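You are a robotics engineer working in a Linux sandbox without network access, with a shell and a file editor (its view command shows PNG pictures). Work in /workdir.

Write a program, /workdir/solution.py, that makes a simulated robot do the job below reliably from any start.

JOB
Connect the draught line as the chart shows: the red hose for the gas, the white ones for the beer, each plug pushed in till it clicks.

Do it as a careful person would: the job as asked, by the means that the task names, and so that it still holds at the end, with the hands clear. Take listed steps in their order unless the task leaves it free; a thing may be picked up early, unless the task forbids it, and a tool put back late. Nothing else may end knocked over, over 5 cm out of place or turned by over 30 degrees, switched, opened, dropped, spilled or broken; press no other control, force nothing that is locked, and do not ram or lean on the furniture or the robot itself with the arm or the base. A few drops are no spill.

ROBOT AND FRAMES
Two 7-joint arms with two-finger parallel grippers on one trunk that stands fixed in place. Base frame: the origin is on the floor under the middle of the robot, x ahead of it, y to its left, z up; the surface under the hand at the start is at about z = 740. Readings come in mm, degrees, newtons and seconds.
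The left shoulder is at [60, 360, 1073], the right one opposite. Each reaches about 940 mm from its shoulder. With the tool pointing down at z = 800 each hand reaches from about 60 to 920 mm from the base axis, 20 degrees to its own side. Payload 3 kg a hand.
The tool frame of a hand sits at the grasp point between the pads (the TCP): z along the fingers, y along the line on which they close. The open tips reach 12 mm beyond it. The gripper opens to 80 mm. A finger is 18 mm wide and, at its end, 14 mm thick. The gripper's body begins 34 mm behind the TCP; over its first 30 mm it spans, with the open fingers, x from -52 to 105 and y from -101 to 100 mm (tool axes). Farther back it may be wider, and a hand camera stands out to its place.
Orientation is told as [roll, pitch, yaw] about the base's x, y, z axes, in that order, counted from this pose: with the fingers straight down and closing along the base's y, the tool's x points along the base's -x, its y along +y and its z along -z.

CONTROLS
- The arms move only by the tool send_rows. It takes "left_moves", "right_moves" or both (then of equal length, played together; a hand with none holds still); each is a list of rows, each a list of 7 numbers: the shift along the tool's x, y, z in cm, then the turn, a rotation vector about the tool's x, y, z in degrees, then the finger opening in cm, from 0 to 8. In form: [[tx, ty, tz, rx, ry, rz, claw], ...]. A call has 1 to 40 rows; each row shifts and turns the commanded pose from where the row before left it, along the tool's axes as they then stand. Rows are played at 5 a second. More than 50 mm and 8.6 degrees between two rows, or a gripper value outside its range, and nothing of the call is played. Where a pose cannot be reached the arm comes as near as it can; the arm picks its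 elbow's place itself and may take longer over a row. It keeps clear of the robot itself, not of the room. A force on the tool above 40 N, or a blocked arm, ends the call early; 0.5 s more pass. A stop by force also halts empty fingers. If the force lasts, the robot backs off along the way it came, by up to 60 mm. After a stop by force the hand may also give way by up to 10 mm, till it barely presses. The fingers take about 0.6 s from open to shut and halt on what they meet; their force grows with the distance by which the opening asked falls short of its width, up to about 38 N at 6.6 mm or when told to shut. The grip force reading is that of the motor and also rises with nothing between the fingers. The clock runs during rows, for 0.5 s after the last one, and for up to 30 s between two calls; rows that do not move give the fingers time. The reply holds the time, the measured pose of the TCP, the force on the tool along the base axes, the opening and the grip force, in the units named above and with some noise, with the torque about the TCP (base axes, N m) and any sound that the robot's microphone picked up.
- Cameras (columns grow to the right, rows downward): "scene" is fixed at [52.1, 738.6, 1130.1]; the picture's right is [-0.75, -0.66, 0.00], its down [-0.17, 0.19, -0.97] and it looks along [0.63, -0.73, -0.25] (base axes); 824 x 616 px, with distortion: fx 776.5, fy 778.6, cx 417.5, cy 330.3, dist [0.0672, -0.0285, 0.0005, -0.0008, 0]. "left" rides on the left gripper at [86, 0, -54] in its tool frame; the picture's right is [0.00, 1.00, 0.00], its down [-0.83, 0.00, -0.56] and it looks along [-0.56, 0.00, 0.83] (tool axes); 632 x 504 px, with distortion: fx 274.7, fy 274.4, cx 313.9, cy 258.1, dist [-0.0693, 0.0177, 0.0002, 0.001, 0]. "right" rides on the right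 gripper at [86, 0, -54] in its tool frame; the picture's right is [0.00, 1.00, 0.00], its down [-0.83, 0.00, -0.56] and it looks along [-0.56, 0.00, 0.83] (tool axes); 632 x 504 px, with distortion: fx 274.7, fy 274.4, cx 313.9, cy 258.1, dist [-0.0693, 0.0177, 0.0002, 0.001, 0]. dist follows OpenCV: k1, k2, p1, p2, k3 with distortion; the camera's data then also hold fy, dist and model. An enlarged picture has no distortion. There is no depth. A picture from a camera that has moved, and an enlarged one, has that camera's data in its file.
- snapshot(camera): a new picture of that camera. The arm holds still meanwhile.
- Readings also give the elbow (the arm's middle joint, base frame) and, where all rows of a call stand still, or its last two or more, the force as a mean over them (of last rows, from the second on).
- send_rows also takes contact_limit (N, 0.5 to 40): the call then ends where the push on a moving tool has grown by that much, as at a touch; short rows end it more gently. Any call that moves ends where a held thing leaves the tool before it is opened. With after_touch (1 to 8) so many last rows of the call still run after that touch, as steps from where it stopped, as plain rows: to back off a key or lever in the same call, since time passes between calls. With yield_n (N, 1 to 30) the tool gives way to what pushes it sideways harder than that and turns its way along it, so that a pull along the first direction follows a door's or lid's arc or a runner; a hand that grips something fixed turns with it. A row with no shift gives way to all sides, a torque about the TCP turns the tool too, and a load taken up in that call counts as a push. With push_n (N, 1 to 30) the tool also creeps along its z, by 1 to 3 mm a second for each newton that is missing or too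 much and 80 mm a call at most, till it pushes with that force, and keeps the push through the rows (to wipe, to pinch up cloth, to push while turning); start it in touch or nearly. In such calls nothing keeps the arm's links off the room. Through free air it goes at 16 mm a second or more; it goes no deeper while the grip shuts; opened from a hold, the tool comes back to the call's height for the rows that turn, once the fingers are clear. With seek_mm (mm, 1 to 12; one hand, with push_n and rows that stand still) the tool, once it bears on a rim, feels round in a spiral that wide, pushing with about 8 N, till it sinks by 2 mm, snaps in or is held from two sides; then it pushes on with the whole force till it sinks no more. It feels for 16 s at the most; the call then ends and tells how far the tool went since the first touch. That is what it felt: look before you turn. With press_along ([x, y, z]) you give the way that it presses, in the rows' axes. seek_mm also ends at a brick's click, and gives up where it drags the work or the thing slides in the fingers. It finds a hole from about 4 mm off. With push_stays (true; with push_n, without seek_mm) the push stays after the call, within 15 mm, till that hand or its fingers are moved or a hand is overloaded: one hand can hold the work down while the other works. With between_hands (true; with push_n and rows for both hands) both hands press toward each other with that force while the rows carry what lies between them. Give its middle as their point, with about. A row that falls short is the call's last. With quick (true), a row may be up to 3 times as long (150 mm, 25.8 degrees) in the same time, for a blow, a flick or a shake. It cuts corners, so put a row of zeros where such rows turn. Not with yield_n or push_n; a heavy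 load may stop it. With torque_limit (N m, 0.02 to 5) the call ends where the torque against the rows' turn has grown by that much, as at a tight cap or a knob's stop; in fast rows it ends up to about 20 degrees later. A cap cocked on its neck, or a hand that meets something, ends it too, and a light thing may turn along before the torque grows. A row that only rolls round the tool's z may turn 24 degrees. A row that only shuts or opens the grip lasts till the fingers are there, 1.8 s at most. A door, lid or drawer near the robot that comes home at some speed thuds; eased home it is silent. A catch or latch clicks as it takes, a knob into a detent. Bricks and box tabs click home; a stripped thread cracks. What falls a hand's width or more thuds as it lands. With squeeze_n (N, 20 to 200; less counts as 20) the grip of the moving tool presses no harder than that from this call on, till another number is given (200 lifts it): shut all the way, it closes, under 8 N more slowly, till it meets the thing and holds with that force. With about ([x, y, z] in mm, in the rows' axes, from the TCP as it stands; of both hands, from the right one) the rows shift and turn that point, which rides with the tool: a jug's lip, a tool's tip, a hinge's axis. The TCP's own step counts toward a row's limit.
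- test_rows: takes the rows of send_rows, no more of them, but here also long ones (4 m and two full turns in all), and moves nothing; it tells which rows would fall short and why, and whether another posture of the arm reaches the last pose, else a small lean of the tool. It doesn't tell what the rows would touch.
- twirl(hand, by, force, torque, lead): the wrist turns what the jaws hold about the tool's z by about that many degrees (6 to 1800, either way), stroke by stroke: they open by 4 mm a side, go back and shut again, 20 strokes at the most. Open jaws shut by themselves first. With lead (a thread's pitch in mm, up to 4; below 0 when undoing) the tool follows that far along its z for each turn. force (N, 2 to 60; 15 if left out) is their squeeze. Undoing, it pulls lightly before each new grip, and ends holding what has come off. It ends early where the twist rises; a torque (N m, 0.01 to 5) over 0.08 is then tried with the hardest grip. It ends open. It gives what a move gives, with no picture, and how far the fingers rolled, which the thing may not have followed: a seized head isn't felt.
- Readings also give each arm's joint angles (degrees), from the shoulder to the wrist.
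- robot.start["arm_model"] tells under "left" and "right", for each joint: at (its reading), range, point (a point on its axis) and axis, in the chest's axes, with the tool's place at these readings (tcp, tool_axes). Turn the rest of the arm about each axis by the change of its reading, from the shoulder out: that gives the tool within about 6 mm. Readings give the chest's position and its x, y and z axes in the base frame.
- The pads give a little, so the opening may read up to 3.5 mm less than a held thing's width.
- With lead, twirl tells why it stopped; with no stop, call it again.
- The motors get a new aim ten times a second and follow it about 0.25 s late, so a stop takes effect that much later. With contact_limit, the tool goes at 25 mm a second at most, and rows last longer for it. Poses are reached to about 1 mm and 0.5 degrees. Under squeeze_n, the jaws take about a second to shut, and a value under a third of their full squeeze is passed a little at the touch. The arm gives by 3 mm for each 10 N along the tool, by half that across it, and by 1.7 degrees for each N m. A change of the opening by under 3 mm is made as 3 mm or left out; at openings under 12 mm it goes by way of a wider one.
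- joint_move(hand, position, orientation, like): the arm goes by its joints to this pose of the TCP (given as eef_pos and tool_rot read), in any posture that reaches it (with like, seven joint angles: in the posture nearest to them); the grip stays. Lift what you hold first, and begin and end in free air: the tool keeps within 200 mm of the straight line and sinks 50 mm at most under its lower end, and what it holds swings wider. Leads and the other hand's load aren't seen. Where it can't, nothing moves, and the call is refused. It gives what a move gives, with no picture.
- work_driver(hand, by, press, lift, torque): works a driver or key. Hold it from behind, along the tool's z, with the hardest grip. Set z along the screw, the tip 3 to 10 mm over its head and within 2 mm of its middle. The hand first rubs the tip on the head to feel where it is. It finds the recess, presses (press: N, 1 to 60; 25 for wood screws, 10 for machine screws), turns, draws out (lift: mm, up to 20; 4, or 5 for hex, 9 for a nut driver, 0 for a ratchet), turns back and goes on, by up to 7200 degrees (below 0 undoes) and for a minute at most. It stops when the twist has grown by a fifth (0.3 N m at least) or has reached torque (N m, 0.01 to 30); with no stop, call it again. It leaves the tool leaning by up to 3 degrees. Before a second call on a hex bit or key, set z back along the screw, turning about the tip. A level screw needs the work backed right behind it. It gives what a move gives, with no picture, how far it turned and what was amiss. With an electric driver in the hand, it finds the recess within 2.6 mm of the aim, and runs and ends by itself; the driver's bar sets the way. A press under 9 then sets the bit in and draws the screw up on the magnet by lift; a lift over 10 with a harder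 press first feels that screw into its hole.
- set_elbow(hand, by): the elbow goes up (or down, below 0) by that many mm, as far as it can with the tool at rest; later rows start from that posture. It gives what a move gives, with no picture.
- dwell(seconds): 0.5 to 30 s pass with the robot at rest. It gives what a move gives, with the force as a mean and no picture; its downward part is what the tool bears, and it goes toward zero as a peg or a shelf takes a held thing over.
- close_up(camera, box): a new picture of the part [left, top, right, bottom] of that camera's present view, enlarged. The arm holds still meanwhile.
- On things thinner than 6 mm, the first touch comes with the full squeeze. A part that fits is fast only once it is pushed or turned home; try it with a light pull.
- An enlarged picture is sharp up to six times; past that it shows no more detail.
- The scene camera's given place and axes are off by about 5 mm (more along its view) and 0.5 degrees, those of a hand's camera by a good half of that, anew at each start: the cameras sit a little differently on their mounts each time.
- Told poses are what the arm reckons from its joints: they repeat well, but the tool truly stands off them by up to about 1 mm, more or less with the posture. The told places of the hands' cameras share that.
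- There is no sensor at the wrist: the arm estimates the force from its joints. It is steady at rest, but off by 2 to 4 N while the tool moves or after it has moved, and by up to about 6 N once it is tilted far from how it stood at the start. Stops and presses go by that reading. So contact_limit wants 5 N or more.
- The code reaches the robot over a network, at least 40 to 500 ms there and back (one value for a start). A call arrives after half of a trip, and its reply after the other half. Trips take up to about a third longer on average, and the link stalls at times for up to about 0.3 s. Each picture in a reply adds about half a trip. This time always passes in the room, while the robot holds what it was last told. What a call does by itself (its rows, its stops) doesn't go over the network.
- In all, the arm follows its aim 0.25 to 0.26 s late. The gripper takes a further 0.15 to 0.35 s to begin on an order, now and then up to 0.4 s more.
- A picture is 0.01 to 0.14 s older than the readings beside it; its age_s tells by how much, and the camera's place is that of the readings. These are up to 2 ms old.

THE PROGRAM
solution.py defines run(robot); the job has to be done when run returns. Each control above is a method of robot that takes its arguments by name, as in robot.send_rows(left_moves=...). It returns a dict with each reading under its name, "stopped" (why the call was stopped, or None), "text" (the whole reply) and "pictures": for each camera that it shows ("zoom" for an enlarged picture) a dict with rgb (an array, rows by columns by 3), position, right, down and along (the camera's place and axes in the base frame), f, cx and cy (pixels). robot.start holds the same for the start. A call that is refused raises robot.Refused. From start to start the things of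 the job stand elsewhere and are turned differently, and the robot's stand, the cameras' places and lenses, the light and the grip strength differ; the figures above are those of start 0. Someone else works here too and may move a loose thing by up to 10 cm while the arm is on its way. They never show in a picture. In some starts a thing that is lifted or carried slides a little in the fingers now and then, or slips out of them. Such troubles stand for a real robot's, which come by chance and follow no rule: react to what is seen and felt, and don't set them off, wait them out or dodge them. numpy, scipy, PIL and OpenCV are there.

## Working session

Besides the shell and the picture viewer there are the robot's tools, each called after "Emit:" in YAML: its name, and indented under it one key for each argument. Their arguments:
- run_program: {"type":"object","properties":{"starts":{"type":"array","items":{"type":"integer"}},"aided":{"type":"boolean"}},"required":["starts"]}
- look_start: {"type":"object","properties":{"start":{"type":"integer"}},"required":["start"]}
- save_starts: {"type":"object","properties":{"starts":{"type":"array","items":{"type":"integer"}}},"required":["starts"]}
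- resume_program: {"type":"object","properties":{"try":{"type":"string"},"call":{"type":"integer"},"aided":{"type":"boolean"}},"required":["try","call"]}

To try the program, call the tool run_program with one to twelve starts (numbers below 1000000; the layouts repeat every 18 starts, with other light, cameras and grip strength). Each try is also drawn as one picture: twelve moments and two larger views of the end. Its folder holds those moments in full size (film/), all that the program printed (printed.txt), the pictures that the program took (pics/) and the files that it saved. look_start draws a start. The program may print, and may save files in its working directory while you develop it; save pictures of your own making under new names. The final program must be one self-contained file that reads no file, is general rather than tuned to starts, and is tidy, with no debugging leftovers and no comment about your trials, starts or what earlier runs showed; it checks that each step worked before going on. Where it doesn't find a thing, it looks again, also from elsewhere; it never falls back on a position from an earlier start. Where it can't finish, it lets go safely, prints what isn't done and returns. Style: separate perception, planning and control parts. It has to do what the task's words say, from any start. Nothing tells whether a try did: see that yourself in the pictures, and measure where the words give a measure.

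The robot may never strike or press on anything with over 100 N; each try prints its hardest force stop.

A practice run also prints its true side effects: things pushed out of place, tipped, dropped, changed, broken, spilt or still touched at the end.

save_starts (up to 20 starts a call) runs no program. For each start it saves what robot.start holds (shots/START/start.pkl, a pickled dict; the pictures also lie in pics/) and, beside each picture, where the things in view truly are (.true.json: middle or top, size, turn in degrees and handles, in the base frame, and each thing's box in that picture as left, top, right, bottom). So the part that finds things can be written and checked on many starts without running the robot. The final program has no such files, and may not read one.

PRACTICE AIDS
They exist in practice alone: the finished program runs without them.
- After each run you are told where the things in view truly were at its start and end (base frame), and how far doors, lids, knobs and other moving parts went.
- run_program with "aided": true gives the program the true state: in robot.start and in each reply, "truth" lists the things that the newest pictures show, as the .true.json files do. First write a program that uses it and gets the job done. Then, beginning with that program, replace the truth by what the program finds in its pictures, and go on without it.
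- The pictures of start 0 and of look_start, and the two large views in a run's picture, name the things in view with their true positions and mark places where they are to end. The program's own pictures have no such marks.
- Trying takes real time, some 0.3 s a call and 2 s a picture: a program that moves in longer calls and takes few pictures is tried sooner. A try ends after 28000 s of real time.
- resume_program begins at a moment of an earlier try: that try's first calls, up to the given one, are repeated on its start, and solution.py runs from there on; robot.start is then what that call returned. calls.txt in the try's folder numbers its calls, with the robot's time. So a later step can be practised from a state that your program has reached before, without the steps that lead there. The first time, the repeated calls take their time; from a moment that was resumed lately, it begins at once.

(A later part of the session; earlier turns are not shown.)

```bash
cd /workdir && cat parts/20_perception.py
```

```text
# ---------------------------------------------------------------------------------------------
# Perception
# ---------------------------------------------------------------------------------------------

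def sample(image, uv):
    """Bilinear samples of a one-channel image at (column, row) places."""
    return ndimage.map_coordinates(image, [uv[..., 1], uv[..., 0]], order=1, mode="constant")


class View:
    """A hand camera's picture, placed by the tool's pose and the camera's mount on the tool."""

    def __init__(self, picture, tool_position, tool_axes, mount):
        self.picture, self.tool_position, self.tool_axes = picture, tool_position, tool_axes
        self.rgb = picture["rgb"]
        self.focal = np.array([picture["f"], picture.get("fy", picture["f"])])
        self.centre = np.array([picture["cx"], picture["cy"]])
        self.dist = np.array(picture.get("dist", np.zeros(5)), float)
        self.place(mount)

    def place(self, mount):
        """`mount` holds the camera's place in the tool frame and a small turn off its told axes."""
        self.position = self.tool_position + self.tool_axes @ mount[:3]
        told = np.array([self.picture[k] for k in ("right", "down", "along")], float)
        turn = Rotation.from_rotvec(self.tool_axes @ mount[3:], degrees=True)
        self.axes = (turn * Rotation.from_matrix(told.T)).as_matrix().T

    def project(self, points):
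        q = (np.asarray(points) - self.position) @ self.axes.T
        x, y = (np.clip(q[..., i] / np.maximum(q[..., 2], 1.0), -2.0, 2.0) for i in (0, 1))
        k1, k2, p1, p2, k3 = self.dist
        r2 = x * x + y * y
        radial = 1 + r2 * (k1 + r2 * (k2 + r2 * k3))
        return np.stack([x * radial + 2 * p1 * x * y + p2 * (r2 + 2 * x * x),
                         y * radial + 2 * p2 * x * y + p1 * (r2 + 2 * y * y)],
                        axis=-1) * self.focal + self.centre

    def rays(self, uv):
        seen = ((np.reshape(uv, (-1, 2)) - self.centre) / self.focal)[:, None]
        flat = cv2.undistortPointsIter(seen, np.eye(3), self.dist, None, None, (3, 30, 1e-8))[:, 0]
        d = np.c_[flat, np.ones(len(flat))] @ self.axes
        return d / np.linalg.norm(d, axis=1, keepdims=True)

    def rectify(self, origin, column_step, row_step, size):
        """The picture laid out on a plane; black where the plane is out of view."""
        rows, columns = np.mgrid[:size[1], :size[0]]
        uv = self.project(origin + columns[..., None] * column_step + rows[..., None] * row_step)
        return cv2.remap(self.rgb, uv.astype(np.float32), None, cv2.INTER_LINEAR).astype(np.float32)


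def slide_to_plane(eye, points, axis, value):
    """Where the lines from `eye` through `points` meet the plane on which that axis has `value`."""
    d = points - eye
    return eye + d * ((value - eye[..., axis]) / d[..., axis])[..., None]


# --- Sockets ---

def find_filter(view):
    """Rough (x, y) of the foot of the blue filter's front, or None."""
    image = cv2.GaussianBlur(view.rgb, (0, 0), 1.2).astype(float) + 4
    blue = (image[..., 2] > 1.3 * image[..., 0]) & (image[..., 2] > 1.1 * image[..., 1])
    labels, count = ndimage.label(ndimage.binary_opening(blue, np.ones((5, 5))))
    if not count:
        return None
    rows, columns = np.nonzero(labels == 1 + np.bincount(labels.ravel())[1:].argmax())
    if len(rows) < 500:
        return None
    spots = slide_to_plane(view.position, view.position + view.rays(np.c_[columns, rows]), 2, BENCH_Z)
    front = np.percentile(spots[:, 0], 1)
    return np.array([front, np.median(spots[spots[:, 0] < front + 25, 1])])


def colour_name(rgb):
    red, green, blue = rgb + 4.0
    if blue > 1.25 * red:
        return "blue"
    if red > 1.3 * blue and red - blue > 16:
        return "red" if green - blue < 0.25 * (red - blue) else "wood"
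    return "black"


def find_rings(view, face_x):
    """Pixel place and surrounding colour of each socket ring on an upright face near `face_x`."""
    scale, half = 0.5, 29
    radius = np.hypot(*np.mgrid[-half:half + 1, -half:half + 1]) * scale
    inner, outer = RING_RADII
    pattern = ramp(radius, inner - 0.25, inner + 0.25) * ramp(radius, outer + 0.25, outer - 0.25)
    origin = np.array([face_x, view.position[1] - 400, BENCH_Z + 130])
    image = view.rectify(origin, scale * Y, -scale * Z, (1600, 320))
    match = cv2.matchTemplate(image.min(axis=2), cv2.GaussianBlur(np.float32(pattern), (0, 0), 1.3),
                              cv2.TM_CCOEFF_NORMED)
    peaks = (match == ndimage.maximum_filter(match, 41)) & (match > 0.66)
    rings = []
    for v, u in np.argwhere(peaks[1:-1, 1:-1]) + 1:
        patch = image[v:v + 2 * half + 1, u:u + 2 * half + 1]
        if not patch.max(axis=2).all():
            continue
        du, dv = ((c - a) / (2 * (2 * b - a - c)) for a, b, c in (match[v, u - 1:u + 2], match[v - 1:v + 2, u]))
        spot = origin + scale * ((u + du + half) * Y - (v + dv + half) * Z)
        rings.append((view.project(spot), np.median(patch[radius > outer + 2], axis=0)))
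    return rings


def ring_rays(views, face_x):
    """One record for each ring in each view: (side, view, ray, colour round it)."""
    return [(side, view, view.rays(uv)[0], rgb)
            for side in views for view in views[side] for uv, rgb in find_rings(view, face_x)]


def meet_face(seen, face_x):
    eyes = np.array([view.position for _, view, _, _ in seen])
    return slide_to_plane(eyes, eyes + np.array([ray for _, _, ray, _ in seen]), 0, face_x)


def sweep_face(views, guess_x):
    """The x of the plane on which the rings of the several views fall together."""
    seen = [s for offset in (-30, 0, 30) for s in ring_rays(views, guess_x + offset)]
    if len(seen) < 10:
        raise Trouble("no sockets in view")

    def agreement(x):
        spots = meet_face(seen, x)
        return np.exp(-((spots[:, None] - spots) ** 2).sum(axis=2) / 50).sum()
    return max(np.arange(guess_x - 80, guess_x + 80, 2.0), key=agreement)


def name_sockets(ys, colours):
    """Port names of sockets that are listed from left to right."""
    groups = [[0]]
    for i in range(1, len(ys)):
        if colours[i] == colours[i - 1] and ys[i - 1] - ys[i] < 80:
            groups[-1].append(i)
        else:
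            groups.append([i])
    names = [name for g in groups for name in PORTS.get((colours[g[0]], len(g)), (None,) * len(g))]
    if sorted(filter(None, names)) != sorted(COLOUR_OF):
        raise Trouble("not every socket was found")
    return names


def measure_sockets(views, mounts, guess_x):
    """Fit the row of sockets and both camera mounts to the rings seen from several poses.

    Returns the sockets as each arm reckons them, {side: {port: place}}, and the mounts.
    """
    face_x = sweep_face(views, guess_x)
    seen = ring_rays(views, face_x)
    spots = meet_face(seen, face_x)
    level = np.median(spots[:, 2])
    order = [i for i in np.argsort(-spots[:, 1]) if abs(spots[i, 2] - level) < 12]
    groups = np.split(order, 1 + np.flatnonzero(-np.diff(spots[order, 1]) > 14))
    groups = [g for g in groups if len(g) >= 3]
    ys = [np.median(spots[g, 1]) for g in groups]
    names = name_sockets(ys, [colour_name(np.median([seen[i][3] for i in g], axis=0)) for g in groups])

    sides = list(views)
    used = [seen[i] for g in groups for i in g]
    socket = np.concatenate([[k] * len(g) for k, g in enumerate(groups)])
    arm = np.array([sides.index(s[0]) for s in used])
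    eyes = np.array([s[1].position for s in used])
    axes = np.array([s[1].tool_axes for s in used])
    rays = np.array([s[2] for s in used])
    spread = np.tile([3.0, 3.0, 3.0, 0.3, 0.3, 0.3, 0.8, 0.8, 0.8], len(sides))

    def unpack(p):
        row = np.c_[np.full(len(ys), p[0]), p[2:2 + len(ys)], np.full(len(ys), p[1])]
        per_arm = p[2 + len(ys):].reshape(len(sides), 9)
        return row[None] + per_arm[:, None, 6:], per_arm[:, :6]

    def residuals(p):
        places, change = unpack(p)
        shift, turn = (np.einsum("nij,nj->ni", axes, c) for c in (change[arm, :3], np.radians(change[arm, 3:])))
        miss = np.cross(places[arm, socket] - eyes - shift, rays + np.cross(turn, rays))
        return np.r_[miss.ravel() / 0.5, p[2 + len(ys):] / spread]

    fit = optimize.least_squares(residuals, np.r_[face_x, level, ys, 0 * spread], loss="soft_l1")
    if np.median(np.abs(fit.fun)) > 1.5:
        raise Trouble("the views of the sockets disagree")
    places, change = unpack(fit.x)
    return ({side: {name: place for name, place in zip(names, row) if name} for side, row in zip(sides, places)},
            {side: mounts[side] + c for side, c in zip(sides, change)})


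# --- The bench from above ---

@dataclass
class End:
    """One end of a hose: a plug that lies loose, or one that sits in the socket `port`."""
    centre: np.ndarray
    yaw: float
    port: str = None
    doubt: float = 0.0

    @property
    def tail(self):
        return self.centre - PLUG_TAIL * heading(self.yaw)


@dataclass
class Hose:
    """A hose from the collar of ends[0] on; ends[1] is None where that plug was not seen."""
    colour: str
    ends: tuple
    points: np.ndarray
    certainty: float = 0.0

    @property
    def ports(self):
        return [end.port for end in self.ends if end and end.port]


def seated_end(port, place):
    return End(place - PLUG_HALF * X, 0.0, port)


def colour_maps(image, reach):
    """How white and how red each pixel is (0 to 1), in an image that is scaled to the mat's grey."""
    darkest = image.min(axis=2)
    ground = cv2.morphologyEx(cv2.blur(darkest, (3, 3)), cv2.MORPH_OPEN, np.ones((reach, reach), np.uint8))
    ground = np.clip(cv2.blur(ground, (reach, reach)), 0.6, 1.3)
    white = ramp(darkest / ground, 1.3, 1.7) * ramp(darkest / (image.max(axis=2) + 1e-3), 0.6, 0.72)
    red = ramp(image[..., 0] / (image[..., 1:].max(axis=2) + 0.1), 1.45, 1.95)
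    return {"white": white, "red": red}


class BenchMap:
    """The bench in front of the appliances at 1 mm a pixel, from pictures that share one viewpoint."""
    LEVEL = BENCH_Z + 5
    DEPTH = 400

    def __init__(self, tiles, face_x, y_range):
        self.eye = tiles[0].position
        self.face_x = face_x
        self.origin = np.array([face_x - self.DEPTH, y_range[0], self.LEVEL])
        size = (int(y_range[1] - y_range[0]), self.DEPTH + 40)
        total, weight = 0.0, 1e-6
        for tile in tiles:
            image = tile.rectify(self.origin, Y, X, size)
            inside = ndimage.binary_erosion(image.any(axis=2), iterations=2)
            mat = np.median(image[150:self.DEPTH - 20][inside[150:self.DEPTH - 20]], axis=0)
            share = ndimage.distance_transform_edt(inside)[..., None] ** 2
            total, weight = total + share * image / mat, weight + share
        self.image = np.float32(total / weight)
        self.shown = colour_maps(self.image, 31)
        self.maps = {colour: shown.copy() for colour, shown in self.shown.items()}
        for shown in self.maps.values():
            shown[self.DEPTH + 1:] = 0

    def pixel(self, points):
        return (slide_to_plane(self.eye, np.asarray(points), 2, self.LEVEL) - self.origin)[..., 1::-1]

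    def point(self, uv, z):
        flat = self.origin + uv[..., :1] * Y + uv[..., 1:] * X
        return slide_to_plane(self.eye, flat, 2, z)

    def free_area(self):
        """(front x, right y, left y) of the bare mat; edges or other things bound it."""
        image = cv2.blur(self.image, (3, 3))
        grey = (image.min(axis=2) > 0.8 * image.max(axis=2)) & (image[..., 1] > 0.5)
        free = (grey | (ndimage.maximum_filter(self.maps["red"], 7) > 0.5))[:self.DEPTH - 5]
        middle = free.shape[1] // 2

        def run_out(share, limit):
            stops = np.flatnonzero(ndimage.median_filter(share, 5) < limit)
            return stops[0] if len(stops) else len(share)
        front = len(free) - run_out(free[::-1, middle - 250:middle + 250].mean(axis=1), 0.7)
        share = free[front + 5:].mean(axis=0)
        right, left = middle - run_out(share[middle::-1], 0.6), middle + run_out(share[middle:], 0.8)
        return self.origin[0] + front, self.origin[1] + right, self.origin[1] + left

    def holds_plug(self, end, colour):
        """Whether a plug of that colour stands out of the socket, hard by the face."""
        body = end.centre + np.array([[u, v, 6.0] for u in (-10, -5, 0, 5) for v in (-4, 0, 4)])
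        return sample(self.shown[colour], self.pixel(body)).mean() > 0.6

    def evidence(self, colour):
        """The map of one colour, undecided where a hose of the other one may hide it."""
        other = self.maps["red" if colour == "white" else "white"]
        return np.maximum(self.maps[colour], 0.62 * ndimage.maximum_filter(other, 3))


def grid(us, vs):
    return np.array(list(itertools.product(us, vs)), float)


def find_plugs(bench, colour, seated):
    """Loose plugs of a colour, best first: a thick oblong with a hose at one end only."""
    own, shown = bench.maps[colour], bench.evidence(colour)
    body = grid(range(-10, 11, 4), range(-6, 7, 3))
    beside = np.r_[grid(range(-12, 13, 4), (-12.5, 12.5)), grid((-18, -22, 18, 22), (-8, 8))]
    behind, ahead = grid((-19, -23, -27, -31, -35, -39), (0,)), grid((35, 38, 41), (0,))
    shape = ((1.0, shown, body), (-0.6, own, beside), (0.15, shown, behind), (-0.1, own, ahead))
    edges = ((1.0, shown, np.r_[grid(range(-12, 13, 3), (-7, 7)), grid((-12, 12), (-5, -6, 5, 6))]),
             (-1.0, own, np.r_[grid(range(-12, 13, 3), (-10, 10)), grid((-15.5, 15.5), (-6.5, -7.5, 6.5, 7.5))]))

    def best_yaws(pattern, spots, yaws):
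        turns = [np.array([[np.sin(a), np.cos(a)], [np.cos(a), -np.sin(a)]]) for a in np.radians(yaws)]
        scores = np.array([sum(weight * sample(image, spots[:, None] + part @ turn).mean(axis=1)
                               for weight, image, part in pattern) for turn in turns])
        return scores.max(axis=0), yaws[scores.argmax(axis=0)]

    spots = np.argwhere(cv2.blur(own, (11, 11))[::2, ::2] > 0.55)[:, ::-1] * 2.0
    scores, yaws = best_yaws(shape, spots, np.arange(0, 360, 7.5))
    taken = [bench.pixel(point) for end in seated for point in (end.centre, end.tail)]
    plugs = []
    for i in np.argsort(-scores):
        if scores[i] < 0.82 or len(plugs) == 8:
            break
        if all(np.linalg.norm(spots[i] - t) > 15 for t in taken):
            near = spots[i] + grid(range(-5, 6), range(-5, 6))
            fits, turns = best_yaws(edges, near, yaws[i] + np.arange(-10, 11, 2.0))
            plugs.append(End(bench.point(near[fits.argmax()], BENCH_Z + PLUG_RADIUS), wrap(turns[fits.argmax()]),
                             doubt=1.0 - float(ramp(scores[i], 0.85, 1.03))))
            taken += [spots[i], bench.pixel(plugs[-1].tail + 6 * heading(plugs[-1].yaw))]
    return plugs


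def follow(shown, start, angle, goals, outside):
    """Beam search along a hose in the map.

    `goals` are (pixel, angle) at which it may end. Returns {goal index: [(cost, pixels)]};
    the index None stands for running off the mat.
    """
    step = 4.0
    turns = np.radians(np.arange(-21, 22, 3.5))
    place, angle, cost = start[None], np.array([angle]), np.zeros(1)
    history, arrivals = [], {}
    for n in range(1, int(1.2 * HOSE_LENGTH / step)):
        parent = np.repeat(np.arange(len(place)), len(turns))
        turn = np.tile(turns, len(place))
        angle = angle[parent] + turn
        ahead = np.c_[np.cos(angle), np.sin(angle)]
        across = ahead[:, ::-1] * [-1, 1]
        place = place[parent] + step * ahead
        far_left, left, middle, right, far_right = (sample(shown, place + k * across) for k in (-5, -1.8, 0, 1.8, 5))
        cost = (cost[parent] + 3.0 * (1 - (left + middle + right) / 3) ** 2
                + 0.15 * np.minimum(far_left, far_right) + (4.0 if n > 2 else 1.0) * turn ** 2)
        order = np.argsort(cost)
        order = order[cost[order] < min(cost[order[0]] + 14, 45)]
        if not len(order):
            break
        cell = np.round(np.c_[place[order] / 1.3, angle[order] / 0.12]).astype(int) @ [1 << 24, 1 << 12, 1]
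        order = order[np.sort(np.unique(cell, return_index=True)[1])]
        region = np.round(place[order] / 8).astype(int) @ [1 << 12, 1]
        by_region = np.argsort(region, kind="stable")
        rank = np.arange(len(order)) - np.searchsorted(region[by_region], region[by_region])
        order = order[np.sort(by_region[rank < 20])][:400]
        place, angle, cost = place[order], angle[order], cost[order]
        history.append((place, parent[order]))
        for k, (goal, goal_angle) in enumerate(goals):
            total = cost + ((place - goal) ** 2).sum(axis=1) / 8 + 8 * (1 - np.cos(angle - goal_angle))
            i = total.argmin()
            if total[i] - cost[i] < 6:
                arrivals.setdefault(k, []).append((total[i], n, i))
        off = np.flatnonzero(outside(place))
        if len(off):
            arrivals.setdefault(None, []).append((cost[off[0]], n, off[0]))

    def path(n, i):
        pixels = []
        for places, parents in history[n - 1::-1]:
            pixels.append(places[i])
            i = parents[i]
        return np.array(pixels + [start])[::-1]
    return {k: [(c, path(n, i)) for c, n, i in found] for k, found in arrivals.items()}


def lift_trace(bench, pixels, first, last):
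    """The trace in space: a loose hose lies on the bench, and a stiff one slopes down from a socket."""
    s = arc_lengths(pixels)
    z = np.full(len(s), BENCH_Z + HOSE_RADIUS)
    for end, distance in ((first, s), (last, s[-1] - s)):
        if end:
            reach = DROOP if end.port else 50.0
            rise = end.centre[2] - BENCH_Z - HOSE_RADIUS
            z = np.maximum(z, BENCH_Z + HOSE_RADIUS + rise * np.cos(np.pi / 2 * ramp(distance, 0, reach)) ** 2)
    return bench.point(pixels, z)


def pairings(free, links):
    """Every way of choosing links among the ends `free` that uses no end twice."""
    if not free:
        yield ()
        return
    first, rest = free[0], free[1:]
    yield from pairings(rest, links)
    for other in (None,) + rest:
        if (first, other) in links:
            for more in pairings(tuple(k for k in rest if k != other), links):
                yield ((first, other),) + more


def trace_hoses(bench, colour, ends, area, known):
    """Join the ends into hoses that are smooth, of the right length and cover what is seen.

    `known` are the hoses of the last look: plugs that have not moved likely keep their mates.
    """
    front, right, _ = area
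    shown = bench.evidence(colour)
    goals = []
    for end in ends:
        tail, centre = bench.pixel([end.tail, end.centre])
        goals.append((tail, np.arctan2(*(centre - tail)[::-1])))

    def outside(uv):
        return (uv[:, 0] < right - bench.origin[1] - 2) | (uv[:, 1] < front - bench.origin[0] - 2)

    def unmoved(end):
        return next((k for k, hose in enumerate(known) for old in hose.ends if old and hose.colour == colour
                     and np.linalg.norm(old.centre - end.centre) < 6 and abs(wrap(old.yaw - end.yaw)) < 20), None)

    links = {}
    for i, (tail, angle) in enumerate(goals):
        for j, found in follow(shown, tail, angle + np.pi, goals, outside).items():
            if j == i:
                continue
            key = (i, j) if j is None or i < j else (j, i)
            for cost, pixels in found:
                points = lift_trace(bench, pixels, ends[i], None if j is None else ends[j])
                excess = arc_lengths(points)[-1] - HOSE_LENGTH
                if j is None:
                    cost += 14 + max(excess, 0) / 4 - 0.02 * len(pixels)
                else:
                    cost += min((excess / 9) ** 2, abs(excess) / 3, 12 if outside(pixels).sum() > 5 else np.inf)
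                    if unmoved(ends[i]) is not None and unmoved(ends[j]) is not None:
                        cost += -4 if unmoved(ends[i]) == unmoved(ends[j]) else 4
                if cost < links.get(key, (np.inf,))[0]:
                    links[key] = (cost, pixels, points if key[0] == i else points[::-1])

    marks = np.argwhere(ndimage.binary_erosion(bench.maps[colour] > 0.6)[::2, ::2])[:, ::-1] * 2.0
    for end in ends:
        axis = bench.pixel(end.centre + np.outer(np.arange(-20, 31, 5), heading(end.yaw)))
        marks = marks[cKDTree(axis).query(marks)[0] > 11]
    covers = {key: cKDTree(link[1]).query(marks)[0] < 4.5 for key, link in links.items()}

    def total(choice):
        used = {k for key in choice for k in key}
        times = np.sum([covers[key] for key in choice], axis=0)
        return (sum(links[key][0] for key in choice) - 0.12 * (times > 0).sum() + 0.03 * (times > 1).sum()
                + sum(25 * (1 - end.doubt) for k, end in enumerate(ends) if k not in used))

    count = sum(row[0] == colour for row in CHART)
    ranked = sorted(((total(c), c) for c in pairings(tuple(range(len(ends))), links)
                     if sum(1 if j is not None else 0.5 for _, j in c) <= count), key=lambda r: r[0])
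    lowest, best = ranked[0]
    return [Hose(colour, (ends[i], None if j is None else ends[j]), links[i, j][2],
                 next(cost for cost, c in ranked if (i, j) not in c) - lowest) for i, j in best]


# --- From close by ---

def close_map(view, colour):
    """How white or how red each pixel of a close view is, on a scale on which shade is a mere offset."""
    image = np.log(cv2.GaussianBlur(view.rgb, (0, 0), 1.0).astype(np.float32) + 6)
    return image[..., 0] - image[..., 1:].max(axis=2) if colour == "red" else image.min(axis=2)


def stands_out(image, inside, outside):
    """How clearly (0 to 1) the pixels `inside` stand out from those `outside`."""
    return np.tanh(np.maximum(sample(image, inside) - sample(image, outside), 0) / 0.22)


def find_stretch(view, colour, place, yaw):
    """How far to the left of `place` a stretch of hose with that yaw runs, and how clearly (0 to 1)."""
    image, shifts = close_map(view, colour), np.arange(-14, 14.1, 1.0)
    points = place + np.outer(np.linspace(-9, 9, 7), heading(yaw)) + shifts[:, None, None] * heading(yaw + 90)
    scores = np.min([stands_out(image, view.project(points + side * 1.5), view.project(points + side * 8))
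                     for side in (heading(yaw + 90), heading(yaw - 90))], axis=0).mean(axis=1)
    best = np.argmax(ndimage.uniform_filter1d(scores, 3) - np.abs(shifts) / 100)
    return shifts[best], scores[best]


def plug_outline(view, centre, yaw):
    """Points on the outline of a lying plug's body in a view, and steps of 1 mm outward from them.

    The rear end is left out: it is in its own shade.
    """
    corner = np.radians(22.5 + 45.0 * np.arange(8))[:, None]
    rim = PLUG_RADIUS / np.cos(np.pi / 8) * (np.cos(corner) * heading(yaw + 90) + np.sin(corner) * Z)
    corners = view.project(centre + np.r_[rim + PLUG_HALF * heading(yaw), rim - PLUG_HALF * heading(yaw)])
    first = cv2.convexHull(np.float32(corners), returnPoints=False)[:, 0]
    second = np.roll(first, -1)
    lit = (first < 8) | (second < 8)
    start, edge = corners[first[lit]], corners[second[lit]] - corners[first[lit]]
    length = np.linalg.norm(edge, axis=1)
    at = np.linspace(0, length.sum(), 90, endpoint=False)
    k = np.searchsorted(np.cumsum(length), at, side="right")
    direction = edge[k] / length[k, None]
    points = start[k] + (at - np.cumsum(length)[k] + length[k])[:, None] * direction
    return points, direction[:, ::-1] * [1, -1] * view.focal[0] / ((centre - view.position) @ view.axes[2])


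def fit_plug(views, colour, guess, search):
    """Fit a plug's outline to close views, from a guess that is within `search` mm.

    Returns the plug and the weakest contrast (0 to 1) along its outline in a view.
    """
    maps = [close_map(view, colour) for view in views]
    frame = np.array([heading(guess.yaw), heading(guess.yaw + 90), Z * (len(views) > 1)])

    def contrasts(p, widths):
        out = []
        for view, image in zip(views, maps):
            points, outward = plug_outline(view, guess.centre + p[:3] @ frame, guess.yaw + p[3])
            steps = np.multiply.outer(widths, outward)
            out.append(stands_out(image, points - steps, points + steps).mean())
        return np.array(out)

    def cost(p, widths):
        return 0.001 * p[2] ** 2 - contrasts(p, widths).mean()

    offsets = np.arange(-search, search + 0.1, 2.0)
    p = min((np.array([u, v, 0.0, 0.0]) for u in offsets for v in offsets), key=lambda p: cost(p, (1.5, 3.0)))
    for widths, size in (((1.0, 2.0, 3.0), 2.0), ((0.4, 0.9), 0.6)):
        simplex = np.r_[[p], p + size * np.diag([1, 1, 0.5, 3])]
        p = optimize.minimize(cost, p, args=(widths,), method="Nelder-Mead",
                              options=dict(initial_simplex=simplex, xatol=0.05, fatol=1e-4)).x
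    return End(guess.centre + p[:3] @ frame, guess.yaw + p[3]), contrasts(p, (1.0, 2.0)).min()
```

```bash
cd /workdir && cat parts/30_planning.py
```

```text
# ---------------------------------------------------------------------------------------------
# Planning
# ---------------------------------------------------------------------------------------------

# --- The arm and the hand ---

class Arm:
    """Kinematics of one arm, from the model that the robot tells."""
    FLANGE, WRIST_OFFSET = 207.0, 88.0

    def __init__(self, start, side):
        model, chest = start["arm_model"][side], np.array(start["chest position"])
        self.sign = 1 if side == "right" else -1
        self.home, self.ranges = np.array(model["at"], float), np.array(model["range"], float)
        self.points, self.tcp = np.array(model["point"]) + chest, np.array(model["tcp"]) + chest
        self.joint_axes = np.array(model["axis"]) / np.linalg.norm(model["axis"], axis=1, keepdims=True)
        self.tool_axes = np.array(model["tool_axes"], float).T

    def swing(self, places):
        return self.sign * yaw_of(places - self.points[0])

    def within_range(self, yaws):
        """The same yaws, wound the way that the wrist can turn."""
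        return wrap(yaws - 75 * self.sign) + 75 * self.sign

    def strain(self, places, axes, yaws):
        """A quick guess at how hard poses are to reach: 0 is easy, 1 and more is out of range."""
        flange = places - self.FLANGE * axes[..., 2]
        way = np.einsum("...i,...ij->...j", self.points[0] - flange, axes)
        span = np.hypot(np.hypot(way[..., 0], way[..., 1]) - self.WRIST_OFFSET, way[..., 2])
        twist = np.abs(self.swing(places) - self.sign * yaws - self.ranges[6].mean()) - np.ptp(self.ranges[6]) / 2
        return np.maximum.reduce([0 * span, (span - 640) / 65, (300 - span) / 85, (twist + 55) / 45])

    def forward(self, posture):
        turns = Rotation.from_rotvec(self.joint_axes * (posture - self.home)[:, None], degrees=True).as_matrix()
        turn, shift = np.eye(3), np.zeros(3)
        for joint, point in zip(turns, self.points):
            turn, shift = turn @ joint, shift + turn @ (point - joint @ point)
        return turn @ self.tcp + shift, turn @ self.tool_axes

    def posture(self, place, axes, yaw):
        """Joint angles for a pose, with the elbow as upright as may be, and by how much they miss it."""
        def residuals(posture):
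            tcp, tool_axes = self.forward(posture)
            return np.r_[place - tcp, 200 * (axes - tool_axes).ravel(), 0.03 * posture[2], 0.01 * posture[4]]

        low, high = self.ranges[:, 0] + 4, self.ranges[:, 1] - 4
        swing = self.swing(place)
        guess = np.clip([swing, 20, 0, 110, 0, 50, swing - self.sign * yaw], low + 1, high - 1)
        fit = optimize.least_squares(residuals, guess, bounds=(low, high), ftol=1e-3, max_nfev=30)
        return fit.x, np.linalg.norm(fit.fun[:-2])


def box(middle, half, lean=0.0):
    return np.array(middle, float), np.array(half, float), Rotation.from_euler("y", lean, degrees=True).as_matrix()


CAMERA_BOX = box((92.5, 0, -69), (12.5, 13, 15), -34)
HAND_BOXES = (box((0, 0, -40), (13, 101, 6)),              # underside of the body
              box((0, 0, -73), (22, 101, 28)),             # body
              box((-37, 0, -66), (15, 15, 22)),            # bracket on its front
              box((0, 0, -165), (46, 46, 55)),             # wrist
              CAMERA_BOX)
HAND_CORNERS = np.concatenate([middle + (np.array(list(itertools.product((-1, 1), repeat=3))) * half) @ lean.T
                               for middle, half, lean in HAND_BOXES])
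FINGER_TIP, FINGER_HALF_WIDTH, FINGER_THICKNESS = 12.5, 9.0, 14.0
CLUTTER_TOP = BENCH_Z + 175


def finger_box(opening):
    """The space that the open fingers take or close on."""
    return box((0, 0, FINGER_TIP - 27), (FINGER_HALF_WIDTH, opening / 2 + FINGER_THICKNESS, 27))


def gap_to_balls(boxes, places, axes, balls):
    """Least gap between boxes in the tool frame and balls (x, y, z, radius), for each pose."""
    local = np.float32(balls[..., :3] - places[..., None, :]) @ np.float32(axes)
    gaps = []
    for middle, half, lean in boxes:
        beyond = np.abs((local - np.float32(middle)) @ np.float32(lean)) - np.float32(half)
        gaps.append(np.linalg.norm(np.maximum(beyond, 0), axis=-1) + np.minimum(beyond.max(axis=-1), 0))
    return (np.min(gaps, axis=0) - balls[..., 3]).min(axis=-1, initial=100.0)


def plug_balls(end):
    along = np.array([-28.0, -19.0, -9.0, 0.0, 9.0, 18.0, 25.0])
    return np.c_[end.centre + np.outer(along, heading(end.yaw)), [3.0, 5.0, 9.0, 9.0, 9.0, 4.0, 4.0]]


def hose_balls(hose):
    points = along_curve(hose.points, np.arange(0, arc_lengths(hose.points)[-1], 8.0))
    return np.concatenate([np.c_[points, np.full(len(points), HOSE_RADIUS)]]
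                          + [plug_balls(end) for end in hose.ends if end and not end.port])


@dataclass
class Scene:
    """What the last look at the bench showed."""
    sockets: dict
    area: tuple
    hoses: list
    taken: tuple

    @property
    def face_x(self):
        return min(place[0] for place in self.sockets.values())

    def firm_gap(self, places, axes, face=True):
        """Least gap between the hand and what does not give: appliances, seated plugs, things at the side."""
        corners = places[..., None, :] + HAND_CORNERS @ np.swapaxes(axes, -1, -2)
        taper = 0.3 * np.maximum(corners[..., 2] - (BENCH_Z + 100), 0)
        gap = np.maximum(self.area[2] + taper - corners[..., 1], corners[..., 2] - CLUTTER_TOP)
        if face:
            gap = np.minimum(gap, self.face_x - corners[..., 0])
        seated = np.reshape([plug_balls(seated_end(p, self.sockets[p]))[:5] for p in self.taken], (-1, 4))
        return np.minimum(gap.min(axis=-1), gap_to_balls(HAND_BOXES + (finger_box(PLUG_OPENING),), places, axes, seated))


# --- A hose that slides on the bench ---

LINKS = np.r_[PLUG_TIP + PLUG_TAIL, np.full(20, HOSE_LENGTH / 20), PLUG_TIP + PLUG_TAIL]
STATIONS = np.r_[0.0, np.cumsum(LINKS)]
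PLUG_LINKS = (0, len(LINKS) - 1)
FRICTION = np.r_[160.0, 170.0, LINKS[2:-1], 170.0, 160.0]    # on each node, that of 1 mm of hose being 1
STIFFNESS = 235.0 ** 3                                       # against bending, in the same units
BALL_STATIONS = np.linspace(4, STATIONS[-1] - 4, 55)
BALL_SHARES = np.array([np.interp(BALL_STATIONS, STATIONS, row) for row in np.eye(len(STATIONS))]).T
BALL_RADII = np.where(np.abs(np.minimum(BALL_STATIONS, BALL_STATIONS[::-1]) - PLUG_TIP) < PLUG_HALF, 9.0, 4.0)


def chain_of(hose):
    """The hose from above as a chain of LINKS from tip to tip; a stretch out of sight goes on straight."""
    points = hose.points[:, :2]
    first, last = hose.ends
    if last is None:
        onward = heading(yaw_of(points[-1] - points[-min(4, len(points))]))[:2]
        points = np.r_[points, [points[-1] + onward * max(HOSE_LENGTH - arc_lengths(points)[-1], 1.0)]]
    else:
        onward = heading(last.yaw)[:2]
    nodes = along_curve(points, np.linspace(0, arc_lengths(points)[-1], len(LINKS) - 1))
    return np.r_[[nodes[0] + LINKS[0] * heading(first.yaw)[:2]], nodes, [nodes[-1] + LINKS[-1] * onward]]


def link_yaws(chains):
    return np.degrees(np.unwrap(np.radians(yaw_of(np.diff(chains, axis=-2)))))


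def chain_balls(chains, link=None):
    """Balls along chains that lie on the bench, leaving out those near `link`."""
    kept = np.full(len(BALL_STATIONS), True)
    if link is not None:
        kept = (BALL_STATIONS < STATIONS[link] - 45) | (BALL_STATIONS > STATIONS[link + 1] + 45)
    places = BALL_SHARES[kept] @ chains
    return np.concatenate([places, np.broadcast_to(np.c_[BENCH_Z + BALL_RADII, BALL_RADII][kept], places.shape)], axis=-1)


def slide(chain, friction, pinned, targets, walls, stiffness):
    """Slow motion of a springy chain with dry friction, for a batch of moves.

    At rest the chain makes a half turn. `pinned` (step, move, node) tells which nodes follow
    `targets`; no node passes its greatest x and y in `walls`. Returns the nodes after each step.
    """
    count = len(LINKS)
    angles = np.radians(link_yaws(chain))
    state = np.tile(np.r_[chain[0], angles], (pinned.shape[1], 1))
    turn = angles[-1] - angles[0]
    rest = np.r_[0.0, 0.0, angles + np.linspace(0, np.copysign(np.pi, turn) - turn, count)]
    bends = np.c_[np.zeros((count - 1, 2)), np.diff(np.eye(count), axis=0)]
    springs = np.r_[2.0, np.ones(count - 3), 2.0] / LINKS[1]
    bending = np.reshape(stiffness, (-1, 1, 1)) * (bends.T * springs @ bends)
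    moved_first = np.r_[0, 0, 1:count + 1]
    shared_first = np.maximum.outer(moved_first, moved_first)
    diagonal = np.arange(2, count + 2)

    def unfold():
        links = LINKS[:, None] * np.stack([np.cos(state[:, 2:]), np.sin(state[:, 2:])], axis=-1)
        return np.cumsum(np.concatenate([state[:, None, :2], links], axis=1), axis=1), links

    def beyond(values):
        return np.cumsum(values[:, ::-1], axis=1)[:, ::-1]

    nodes, links = unfold()
    slip, history = np.ones(pinned.shape[1:]), []
    for drag, pins, target, wall in zip(friction, pinned, targets, walls):
        before = nodes
        goal = np.where(pins[..., None], target, before)
        for _ in range(4):
            hold = np.where(pins, 3e4, drag / np.maximum(slip, 0.1))[..., None]
            contact = 1000.0 * (nodes > wall)
            force = beyond(hold * (goal - nodes) + contact * (wall - nodes))[:, moved_first]
            weight = beyond(hold + contact)
            lever = np.concatenate([np.broadcast_to(np.eye(2), (len(state), 2, 2)), links[..., ::-1] * [-1, 1]], axis=1)
            system = bending + sum(lever[:, :, None, c] * lever[:, None, :, c] * weight[:, shared_first, c] for c in (0, 1))
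            system[:, diagonal, diagonal] += 200.0 + np.clip((force[:, 2:] * links).sum(axis=2), 0, 1e6)
            push = (lever * force).sum(axis=2) - (bending @ (state - rest)[..., None])[..., 0]
            step = np.linalg.solve(system, push[..., None])[..., 0]
            state = state + step * 0.5 / np.maximum(np.abs(step[:, 2:]).max(axis=1, keepdims=True), 0.5)
            nodes, links = unfold()
            slip = np.linalg.norm(nodes - before, axis=2)
        history.append(nodes)
    return np.array(history)


# --- Moves ---

INSERT, PULL, RAKE = "insert", "pull", "rake"
LIFT = {INSERT: 60.0, PULL: 25.0, RAKE: 0.0}
PLUG_OPENING, HOSE_OPENING, RAKE_OPENING = 25.0, 20.0, 80.0
RUN_UP = 42.0       # straight stretch before the stem reaches the socket
HOME = 16.0         # depth of the stem in the socket when it has clicked
STEPS = 28


@dataclass
class Grip:
    """How a hand takes on a hose.

    It holds a plug in order to insert it in `port`, holds one link of the chain in order to pull
    it along, or rakes the hose away from the appliances with open fingers.
    """
    kind: str
    side: str
    start: np.ndarray   # x, y and yaw of the TCP
    opening: float
    cost: float
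    tilt: float = 0.0
    link: int = None
    back: float = 0.0   # how far the TCP is behind the middle of the plug
    port: str = None
    roll: float = 0.0

    @property
    def on_plug(self):
        return self.link in PLUG_LINKS


@dataclass
class Move:
    hose: Hose
    grip: Grip
    controls: np.ndarray    # of a cubic curve in x, y and yaw
    cost: float
    outcome: np.ndarray     # the chain that it should leave
    ports: tuple = ()       # those that the hose is meant for


def floor_height(tilt):
    """Height of the TCP at which the finger tips all but touch the bench."""
    return BENCH_Z + 0.9 + FINGER_TIP * np.cos(np.radians(tilt)) + FINGER_HALF_WIDTH * np.sin(np.radians(tilt))


def floor_poses(starts, tilt):
    places = np.concatenate([starts[..., :2], np.full_like(starts[..., :1], floor_height(tilt))], axis=-1)
    return places, hand_axes(starts[..., 2], tilt)


def plug_hold(port):
    """Tilt of the hand and the TCP's distance behind the plug's middle; the tall cooler needs more room."""
    return (30.0, 13.0) if port.startswith("COOLER") else (25.0, 6.0)


def path_poses(controls, tilt, roll, lift, steps=STEPS):
    """Places, axes and yaws of the TCP along curves: it rises at once and rolls on the way."""
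    t = np.linspace(0, 1, steps + 1)[1:]
    track = np.stack([(1 - t) ** 3, 3 * t * (1 - t) ** 2, 3 * t * t * (1 - t), t ** 3], axis=1) @ controls
    tilt, roll = np.asarray(tilt)[..., None], np.asarray(roll)[..., None]
    height = np.broadcast_to(floor_height(tilt) + lift, track.shape[:-1])
    return (np.concatenate([track[..., :2], height[..., None]], axis=-1),
            hand_axes(track[..., 2], tilt, roll * ramp(t, 0.25, 0.7)), track[..., 2])


def socket_pose(socket, port, roll, depth):
    """Pose of the TCP with the stem of the plug that it holds `depth` deep in the socket."""
    tilt, back = plug_hold(port)
    above = floor_height(tilt) - BENCH_Z - PLUG_RADIUS
    up = Rotation.from_euler("x", roll, degrees=True).apply(Z)
    return socket + above * up + (depth - PLUG_TIP - back) * X, hand_axes(0.0, tilt, roll)


def roll_for(scene, port):
    """The least roll with which the hand has room at a socket, or None."""
    return next((roll for roll in (0.0, 15.0, -15.0, 28.0, -28.0)
                 if scene.firm_gap(*socket_pose(scene.sockets[port], port, roll, HOME), face=False) > 3), None)


def routes(scene, move):
    """The poses of a move from the grip on: as planned, then with the hand more upright on the way.

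    A tilted hand that turns may line up with the forearm, which winds the wrist up.
    """
    grip = move.grip
    place, axes = floor_poses(grip.start, grip.tilt)
    for tilt in (grip.tilt, grip.tilt / 2, 0.0) if grip.kind == INSERT else (grip.tilt,):
        lift = LIFT[grip.kind] + 0.6 * (grip.tilt - tilt)
        places, all_axes, yaws = path_poses(move.controls, tilt, grip.roll, lift, steps=14)
        poses = [(place + lift * Z, axes), (place + lift * Z, hand_axes(grip.start[2], tilt)),
                 *zip(places, all_axes), (places[-1], hand_axes(yaws[-1], grip.tilt, grip.roll))]
        if tilt == grip.tilt or scene.firm_gap(*map(np.array, zip(*poses))).min() > 3:
            yield poses


# --- Choosing the next move ---

BLOCKED = 3.0       # costs are counted roughly in extra moves


def shortfall(gap, wanted, least):
    """A small cost for less room than is wanted, a large one for less than is needed."""
    return 0.5 * ramp(gap, wanted, least) + (gap < least) * (BLOCKED + (least - gap) / 20)


def strain_cost(strain):
    return 0.8 * np.minimum(strain, 1) ** 2 + (strain > 1) * (BLOCKED + 0.5 * strain)


class Planner:
    """Searches for the best next move with one hose, whose loose plugs are meant for `ports`."""

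    def __init__(self, scene, hose, ports, arms, failed, random):
        self.scene, self.hose, self.arms, self.failed, self.random = scene, hose, arms, failed, random
        self.chain = chain_of(hose)
        self.loose = [link for link, end in zip(PLUG_LINKS, hose.ends) if not (end and end.port)]
        self.seated = [link for link in PLUG_LINKS if link not in self.loose]
< truncated lines 326-395 >
...G, 0.0
            else:
                if any(abs(STATIONS[link] - STATIONS[seat]) < 170 for seat in self.seated):
                    continue
                yaw, middle = yaws[link], self.chain[link:link + 2].mean(axis=0)
                holds, opening = ((0, 0.0, 0.0), (180, 0.0, 0.0)), HOSE_OPENING
                cost = 0.2 + BLOCKED * ramp(np.abs(np.diff(yaws[link - 1:link + 2])).sum(), 22, 50)
            for flip, tilt, back in holds:
                start = np.r_[middle - back * heading(yaw)[:2], yaw + flip]
                room = self.room_cost(start[None], tilt, opening, chain_balls(self.chain, link))[0]
                for side, arm in self.arms.items():
                    start = np.r_[start[:2], arm.within_range(start[2])]
                    yield Grip(PULL, side, start, opening, cost + room + self.reach_cost(side, start, tilt), tilt, link, back)

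    def rake_grips(self):
        """Places for the open fingers just behind a stretch that is too near the appliances to grip."""
        near = self.chain[self.chain[:, 0] > self.scene.face_x - 125]
        starts = np.reshape([[x + gap, y + aside, 0.0] for x, y in near for gap in (19, 25) for aside in (-40, 0, 40)], (-1, 3))
        for tilt in (0.0, 12.0) if len(near) else ():
            room = 0.3 + tilt / 60 + self.room_cost(starts, tilt, RAKE_OPENING, chain_balls(self.chain))
            for side in self.arms:
                for start, cost in zip(starts, room + self.reach_cost(side, starts, tilt)):
                    yield Grip(RAKE, side, start, RAKE_OPENING, cost, tilt)

    def simulate(self, grips, places, yaws, stiffness):
        """Play moves of one kind on the model: the path, then the push into the socket or the letting go.

        Returns the chain after each step, and by how much the hose is too short for each move.
        """
        kind, ending = grips[0].kind, np.arange(1, 6)[:, None] / 5
        starts = np.array([grip.start for grip in grips])
        places = np.concatenate([places, places[:, -1:] + ending * X * (RUN_UP + HOME) * (kind == INSERT)], axis=1)
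        places, yaws = np.swapaxes(places, 0, 1)[:, :, None], np.pad(yaws, ((0, 0), (0, len(ending))), "edge").T[..., None]
        pinned = np.zeros((len(places), len(grips), len(STATIONS)), bool)
        targets = np.tile(self.chain, pinned.shape[:2] + (1, 1))
        walls = np.maximum([self.scene.face_x - 4, self.scene.area[2] - 3], targets)
        lying = np.ones(pinned.shape)
        offsets = self.chain - starts[:, None, :2]
        engaged = np.s_[:] if kind == INSERT else np.s_[:-len(ending)]
        if kind == RAKE:
            raked = (offsets[..., 0] < 0) & (np.abs(offsets[..., 1]) < RAKE_OPENING / 2 + FINGER_THICKNESS)
            walls[engaged, ..., 0] = np.where(raked, places[..., 0] - FINGER_HALF_WIDTH - 5, walls[..., 0])[engaged]
        else:
            links = np.array([[grip.link] for grip in grips])
            pinned[engaged] = np.abs(np.arange(len(STATIONS)) - links - 0.5) < 1
            ahead = (offsets * heading(starts[:, 2:])[..., :2]).sum(axis=2)
            targets = np.where(pinned[..., None], (places + ahead[..., None] * heading(yaws))[..., :2], targets)
            from_hand = np.maximum(STATIONS[links] - STATIONS, STATIONS - STATIONS[links + 1])
            lying[engaged] = ramp(from_hand / LIFT[kind] ** 0.3, 30, 48)
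        for link in self.seated:
            pinned[..., link:link + 2] = True
            lying *= ramp(np.abs(STATIONS - STATIONS[max(link, 1)]), 150, 300)
        history = slide(self.chain, (lying + 0.01) * FRICTION, pinned, targets, walls, stiffness)
        return history, (np.linalg.norm(history - targets, axis=3) * pinned)[4:].max(axis=(0, 2))

    def hose_cost(self, history, carried):
        """Cost of what the hose does on the way: nearing edges, kinking, shoving other hoses."""
        front, right, left = self.scene.area
        history = np.r_[np.broadcast_to(self.chain, history[:1].shape), history]
        inside = np.minimum(history[..., 0] - front, history[..., 1] - right)
        plug_nodes = [link + k for link in self.loose for k in (0, 1)]
        plugs = inside[..., plug_nodes].min(axis=2)
        peril = 1.5 * ramp(plugs, 50, 10) ** 2 + BLOCKED * ramp(plugs, 12, -5) + np.maximum(-plugs, 0) / 40
        peril += np.maximum(-inside, 0).sum(axis=2) / 150
        peril += 0.7 * ramp(history[..., plug_nodes, 1].max(axis=2), left - 40, left - 5)
        peril += 0.3 * ramp(history[..., 1].max(axis=2), left - 20, left - 3)
        cost = peril.max(axis=0) - peril[0] + 0.5 * peril[-1]
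        cost += BLOCKED * ramp(np.abs(np.diff(link_yaws(history[::4]))).max(axis=(0, 2)), 55, 100) ** 2
        touching = self.lying_tree.query(history[1:], distance_upper_bound=12)[0] < 12
        bulk = np.where(np.isin(np.arange(len(STATIONS)), plug_nodes), 0.006, 0.0003) * ~carried
        cost += (np.linalg.norm(np.diff(history, axis=0), axis=3) * touching * bulk).sum(axis=(0, 2))
        return cost + 0.4 * ramp(self.plug_tree.query(history[-1])[0].min(axis=1), 35, 15)

    def plug_cost(self, chains, link, port, second):
        """Least cost of taking up a plug from where the model puts it, which is only roughly right."""
        return np.min([costs for _, _, costs in self.plug_options(chains, link, port, second, spare=20.0)], axis=0)

    def outlook(self, grips, chains):
        """Cost of going on from where each move leaves the hose."""
        if self.seated:
            return 0.0 if grips[0].kind == INSERT else self.plug_cost(chains, *self.loose, *self.ports, True)
        if grips[0].kind == INSERT:
            cost = np.zeros(len(grips))
            for link, port in {(grip.link, grip.port) for grip in grips}:
                rows = [k for k, grip in enumerate(grips) if (grip.link, grip.port) == (link, port)]
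                best = self.plug_cost(chains[rows], PLUG_LINKS[link == 0], MATE_OF[port], True)
                to_face = self.scene.face_x - chains[rows, 0 if link else -1, 0]
                cost[rows] = np.minimum(best, 1.8 + 0.2 * best) + 2.0 * ramp(to_face, 60, 10)
            return cost
        costs = []
        for link, port in itertools.product(self.loose, self.ports):
            toward_tip = chains if link else chains[:, ::-1]
            toward_mate = np.sign(self.scene.sockets[MATE_OF[port]][1] - self.scene.sockets[port][1])
            opening_turn = toward_mate * wrap(link_yaws(toward_tip)[:, -1])
            later = self.plug_cost(chains, PLUG_LINKS[link == 0], MATE_OF[port], True)
            costs.append(self.plug_cost(chains, link, port, False) + 0.3 * np.minimum(later, BLOCKED)
                         + BLOCKED * ramp(opening_turn, 60, -20))
        return np.min(costs, axis=0)

    def judge(self, trials, stiffness):
        """The cost of each (grip, controls) and the chain that it leaves."""
        grips, controls = [grip for grip, _ in trials], np.array([controls for _, controls in trials])
        kind = grips[0].kind
        places, axes, yaws = path_poses(controls, [g.tilt for g in grips], [g.roll for g in grips], LIFT[kind])
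        history, too_short = self.simulate(grips, places, yaws, stiffness)
        carried = np.array([[grip.link is not None and abs(k - grip.link - 0.5) < 3 for k in range(len(STATIONS))]
                            for grip in grips])
        cost = np.array([grip.cost for grip in grips]) + self.hose_cost(history, carried) + 2 * BLOCKED * ramp(too_short, 2, 6)
        cost += np.linalg.norm(np.diff(places, axis=1), axis=2).sum(axis=1) / 1500 + np.abs(np.diff(yaws)).sum(axis=1) / 800
        gaps = self.scene.firm_gap(places[:, 1::2], axes[:, 1::2])
        cost += 0.5 * ramp(gaps, 20, 4).mean(axis=1) + 3 * BLOCKED * (gaps.min(axis=1) < 3)
        for side, arm in self.arms.items():
            rows = [k for k, grip in enumerate(grips) if grip.side == side]
            cost[rows] += 0.5 * strain_cost(arm.strain(places[rows], axes[rows], yaws[rows]).max(axis=1))
        if kind == INSERT:
            tips = places[..., 0] + np.array([[PLUG_TIP + grip.back] for grip in grips]) * heading(yaws)[..., 0]
            cost += 2.0 * ramp(tips[:, STEPS // 4:].max(axis=1), self.scene.face_x - RUN_UP + 3, self.scene.face_x - 15)
        else:
            fingers = (finger_box(RAKE_OPENING if kind == RAKE else 12.0),)
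            cost += shortfall(gap_to_balls(fingers, places[:, 1::3], axes[:, 1::3], self.hanging).min(axis=1), 8, -6)
            cost += 0.5 * self.room_cost(controls[:, 3], 0.0, PLUG_OPENING, np.zeros((0, 4)))
        return cost + self.outlook(grips, history[-1]), history[-1]

    def varied(self, grip, controls, amount):
        if grip.kind == INSERT:
            change = np.r_[[[0, 0, 0]], self.random.normal(0, [60, 70, 35], (2, 3)), [[0, 0, 0]]]
        elif grip.kind == PULL:
            change = np.outer(np.linspace(0, 1, 4), self.random.normal(0, [60, 70, 35]))
            change[1:3] += self.random.normal(0, [20, 20, 10], (2, 3))
        else:
            change = np.outer(np.linspace(0, 1, 4), self.random.normal(0, 30) * X)
        return controls + amount * change

    def first_guess(self, grip):
        if grip.kind == INSERT:
            goal = np.r_[socket_pose(self.scene.sockets[grip.port], grip.port, grip.roll, -RUN_UP)[0][:2], 0.0]
            controls = np.linspace(grip.start, goal, 4) - np.outer([0, 30, 30, 0], X)
        else:
            controls = np.linspace(grip.start, grip.start - (60 if grip.kind == RAKE else 20) * X, 4)
        return self.varied(grip, controls, self.random.uniform(0.3, 1.3))

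    def reachable(self, grip, controls):
        poses = [(*floor_poses(grip.start, grip.tilt), grip.start[2]),
                 *zip(*path_poses(controls, grip.tilt, grip.roll, LIFT[grip.kind], steps=2))]
        if grip.kind == INSERT:
            poses.append((*socket_pose(self.scene.sockets[grip.port], grip.port, grip.roll, HOME + 6), 0.0))
        return all(self.arms[grip.side].posture(*pose)[1] < 2 for pose in poses)

    def search(self, grips, draws, amounts):
        """Moves with the grips, best first: random curves, then variations of the best by `amounts`."""
        def failures(grip):
            return sum(side == grip.side and np.linalg.norm(start - grip.start) < 15 for side, start in self.failed)

        grips = [replace(grip, cost=grip.cost + 1.5 * failures(grip)) for grip in grips if grip.cost < BLOCKED + 0.8]
        if not grips:
            return []
        chance = np.exp(-2.0 * np.array([grip.cost for grip in grips]))
        drawn = [grips[k] for k in self.random.choice(len(grips), draws, p=chance / chance.sum())]
        trials = [(grip, self.first_guess(grip)) for grip in drawn]
        for amount in (*amounts, None):
            best = [trials[k] for k in np.argsort(self.judge(trials, STIFFNESS)[0])[:draws // 12]]
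            trials = best + [(grip, self.varied(grip, controls, amount)) for grip, controls in best for _ in range(6) if amount]
        costs, chains = self.judge(best * 3, STIFFNESS * np.repeat([1.0, 0.6, 1.6], len(best)))
        costs = costs.reshape(3, -1).mean(axis=0)
        return [Move(self.hose, *best[k], costs[k], chains[k]) for k in np.argsort(costs)]

    def first_reachable(self, moves, count):
        return list(itertools.islice((move for move in moves if self.reachable(move.grip, move.controls)), count))

    def insertions(self):
        return self.first_reachable(self.search(self.insert_grips(), 48 if self.seated else 120, (0.4, 0.2)), 1)

    def shifts(self):
        """The best pulls and rakes, each with the cost of the insertion that can follow it."""
        moves = self.search(self.pull_grips(), 240, (0.45, 0.25)) + self.search(self.rake_grips(), 72, (0.5,))
        moves = self.first_reachable(sorted(moves, key=lambda move: move.cost), 4)
        for move in moves:
            later = copy.copy(self)
            later.chain = move.outcome
            move.cost += min([sequel.cost for sequel in later.search(later.insert_grips(), 36, ())] + [BLOCKED + 1])
        return moves


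def share_out(scene):
    """(hose, its open ports) for each hose that is not connected.

    Loose hoses get the lines near them, and those at the back the lines farther right.
    """
    begun = {port for hose in scene.hoses for port in hose.ports} | set(scene.taken)
    tasks = [(hose, (MATE_OF[hose.ports[0]],)) for hose in scene.hoses
             if len(hose.ports) == 1 and MATE_OF[hose.ports[0]] not in begun]
    loose = [hose for hose in scene.hoses if not hose.ports]
    lines = [(colour, tuple(ports)) for colour, *ports in CHART if not begun & set(ports)]

    def distance(hose, colour, ports):
        depth = scene.face_x - np.mean([end.centre[0] for end in hose.ends if end])
        place = hose.points[:, 1].mean() + 1.5 * (depth - 150)
        return (place - np.mean([scene.sockets[port][1] for port in ports])) ** 2 + 1e9 * (hose.colour != colour)

    table = np.reshape([distance(hose, *line) for hose in loose for line in lines], (len(loose), len(lines)))
    return tasks + [(loose[i], lines[j][1]) for i, j in zip(*optimize.linear_sum_assignment(table)) if table[i, j] < 1e9]


def covered_plugs(scene, hose, ports):
    """How many loose plugs of other hoses the hose would fence in once it joins the two ports."""
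    first, second = (scene.sockets[port][:2] for port in ports)
    half = np.array([0.0, abs(first[1] - second[1]) / 2 + 20])
    half[0] = 40 + np.sqrt(max((HOSE_LENGTH / 2) ** 2 - half[1] ** 2, 1.0))
    return sum(ramp(np.linalg.norm((end.centre[:2] - (first + second) / 2) / half), 1.1, 0.8)
               for other in scene.hoses if other is not hose for end in other.ends if end and not end.port)


def choose_move(scene, arms, failed, spent, random):
    """The best next move. A begun hose comes first, and one that would fence others in comes late.

    `spent` counts the fruitless moves toward each port: they make a risky insertion, or another
    hose, more welcome.
    """
    def delay(hose, ports):
        return 0.6 * spent[ports[0]] + (0.0 if hose.ports else 6.0 + 2.0 * covered_plugs(scene, hose, ports))

    best = None
    for hose, ports in sorted(share_out(scene), key=lambda task: delay(*task)):
        if best and best.cost < delay(hose, ports) + 2.0:
            break
        planner = Planner(scene, hose, ports, arms, failed, random)
        if not planner.ports:
            continue
        unsure = hose.ports and hose.colour == "white" and hose.certainty < 6 - spent[ports[0]]
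        moves = [] if unsure else planner.insertions()
        shift_cost = 0.3 + 0.4 * spent[ports[0]]
        if not moves or moves[0].cost > 1.3 + shift_cost:
            moves += [replace(move, cost=move.cost + shift_cost) for move in planner.shifts()]
        for move in moves:
            move = replace(move, cost=move.cost + delay(hose, ports), ports=ports)
            best = move if best is None or move.cost < best.cost else best
    return best
```

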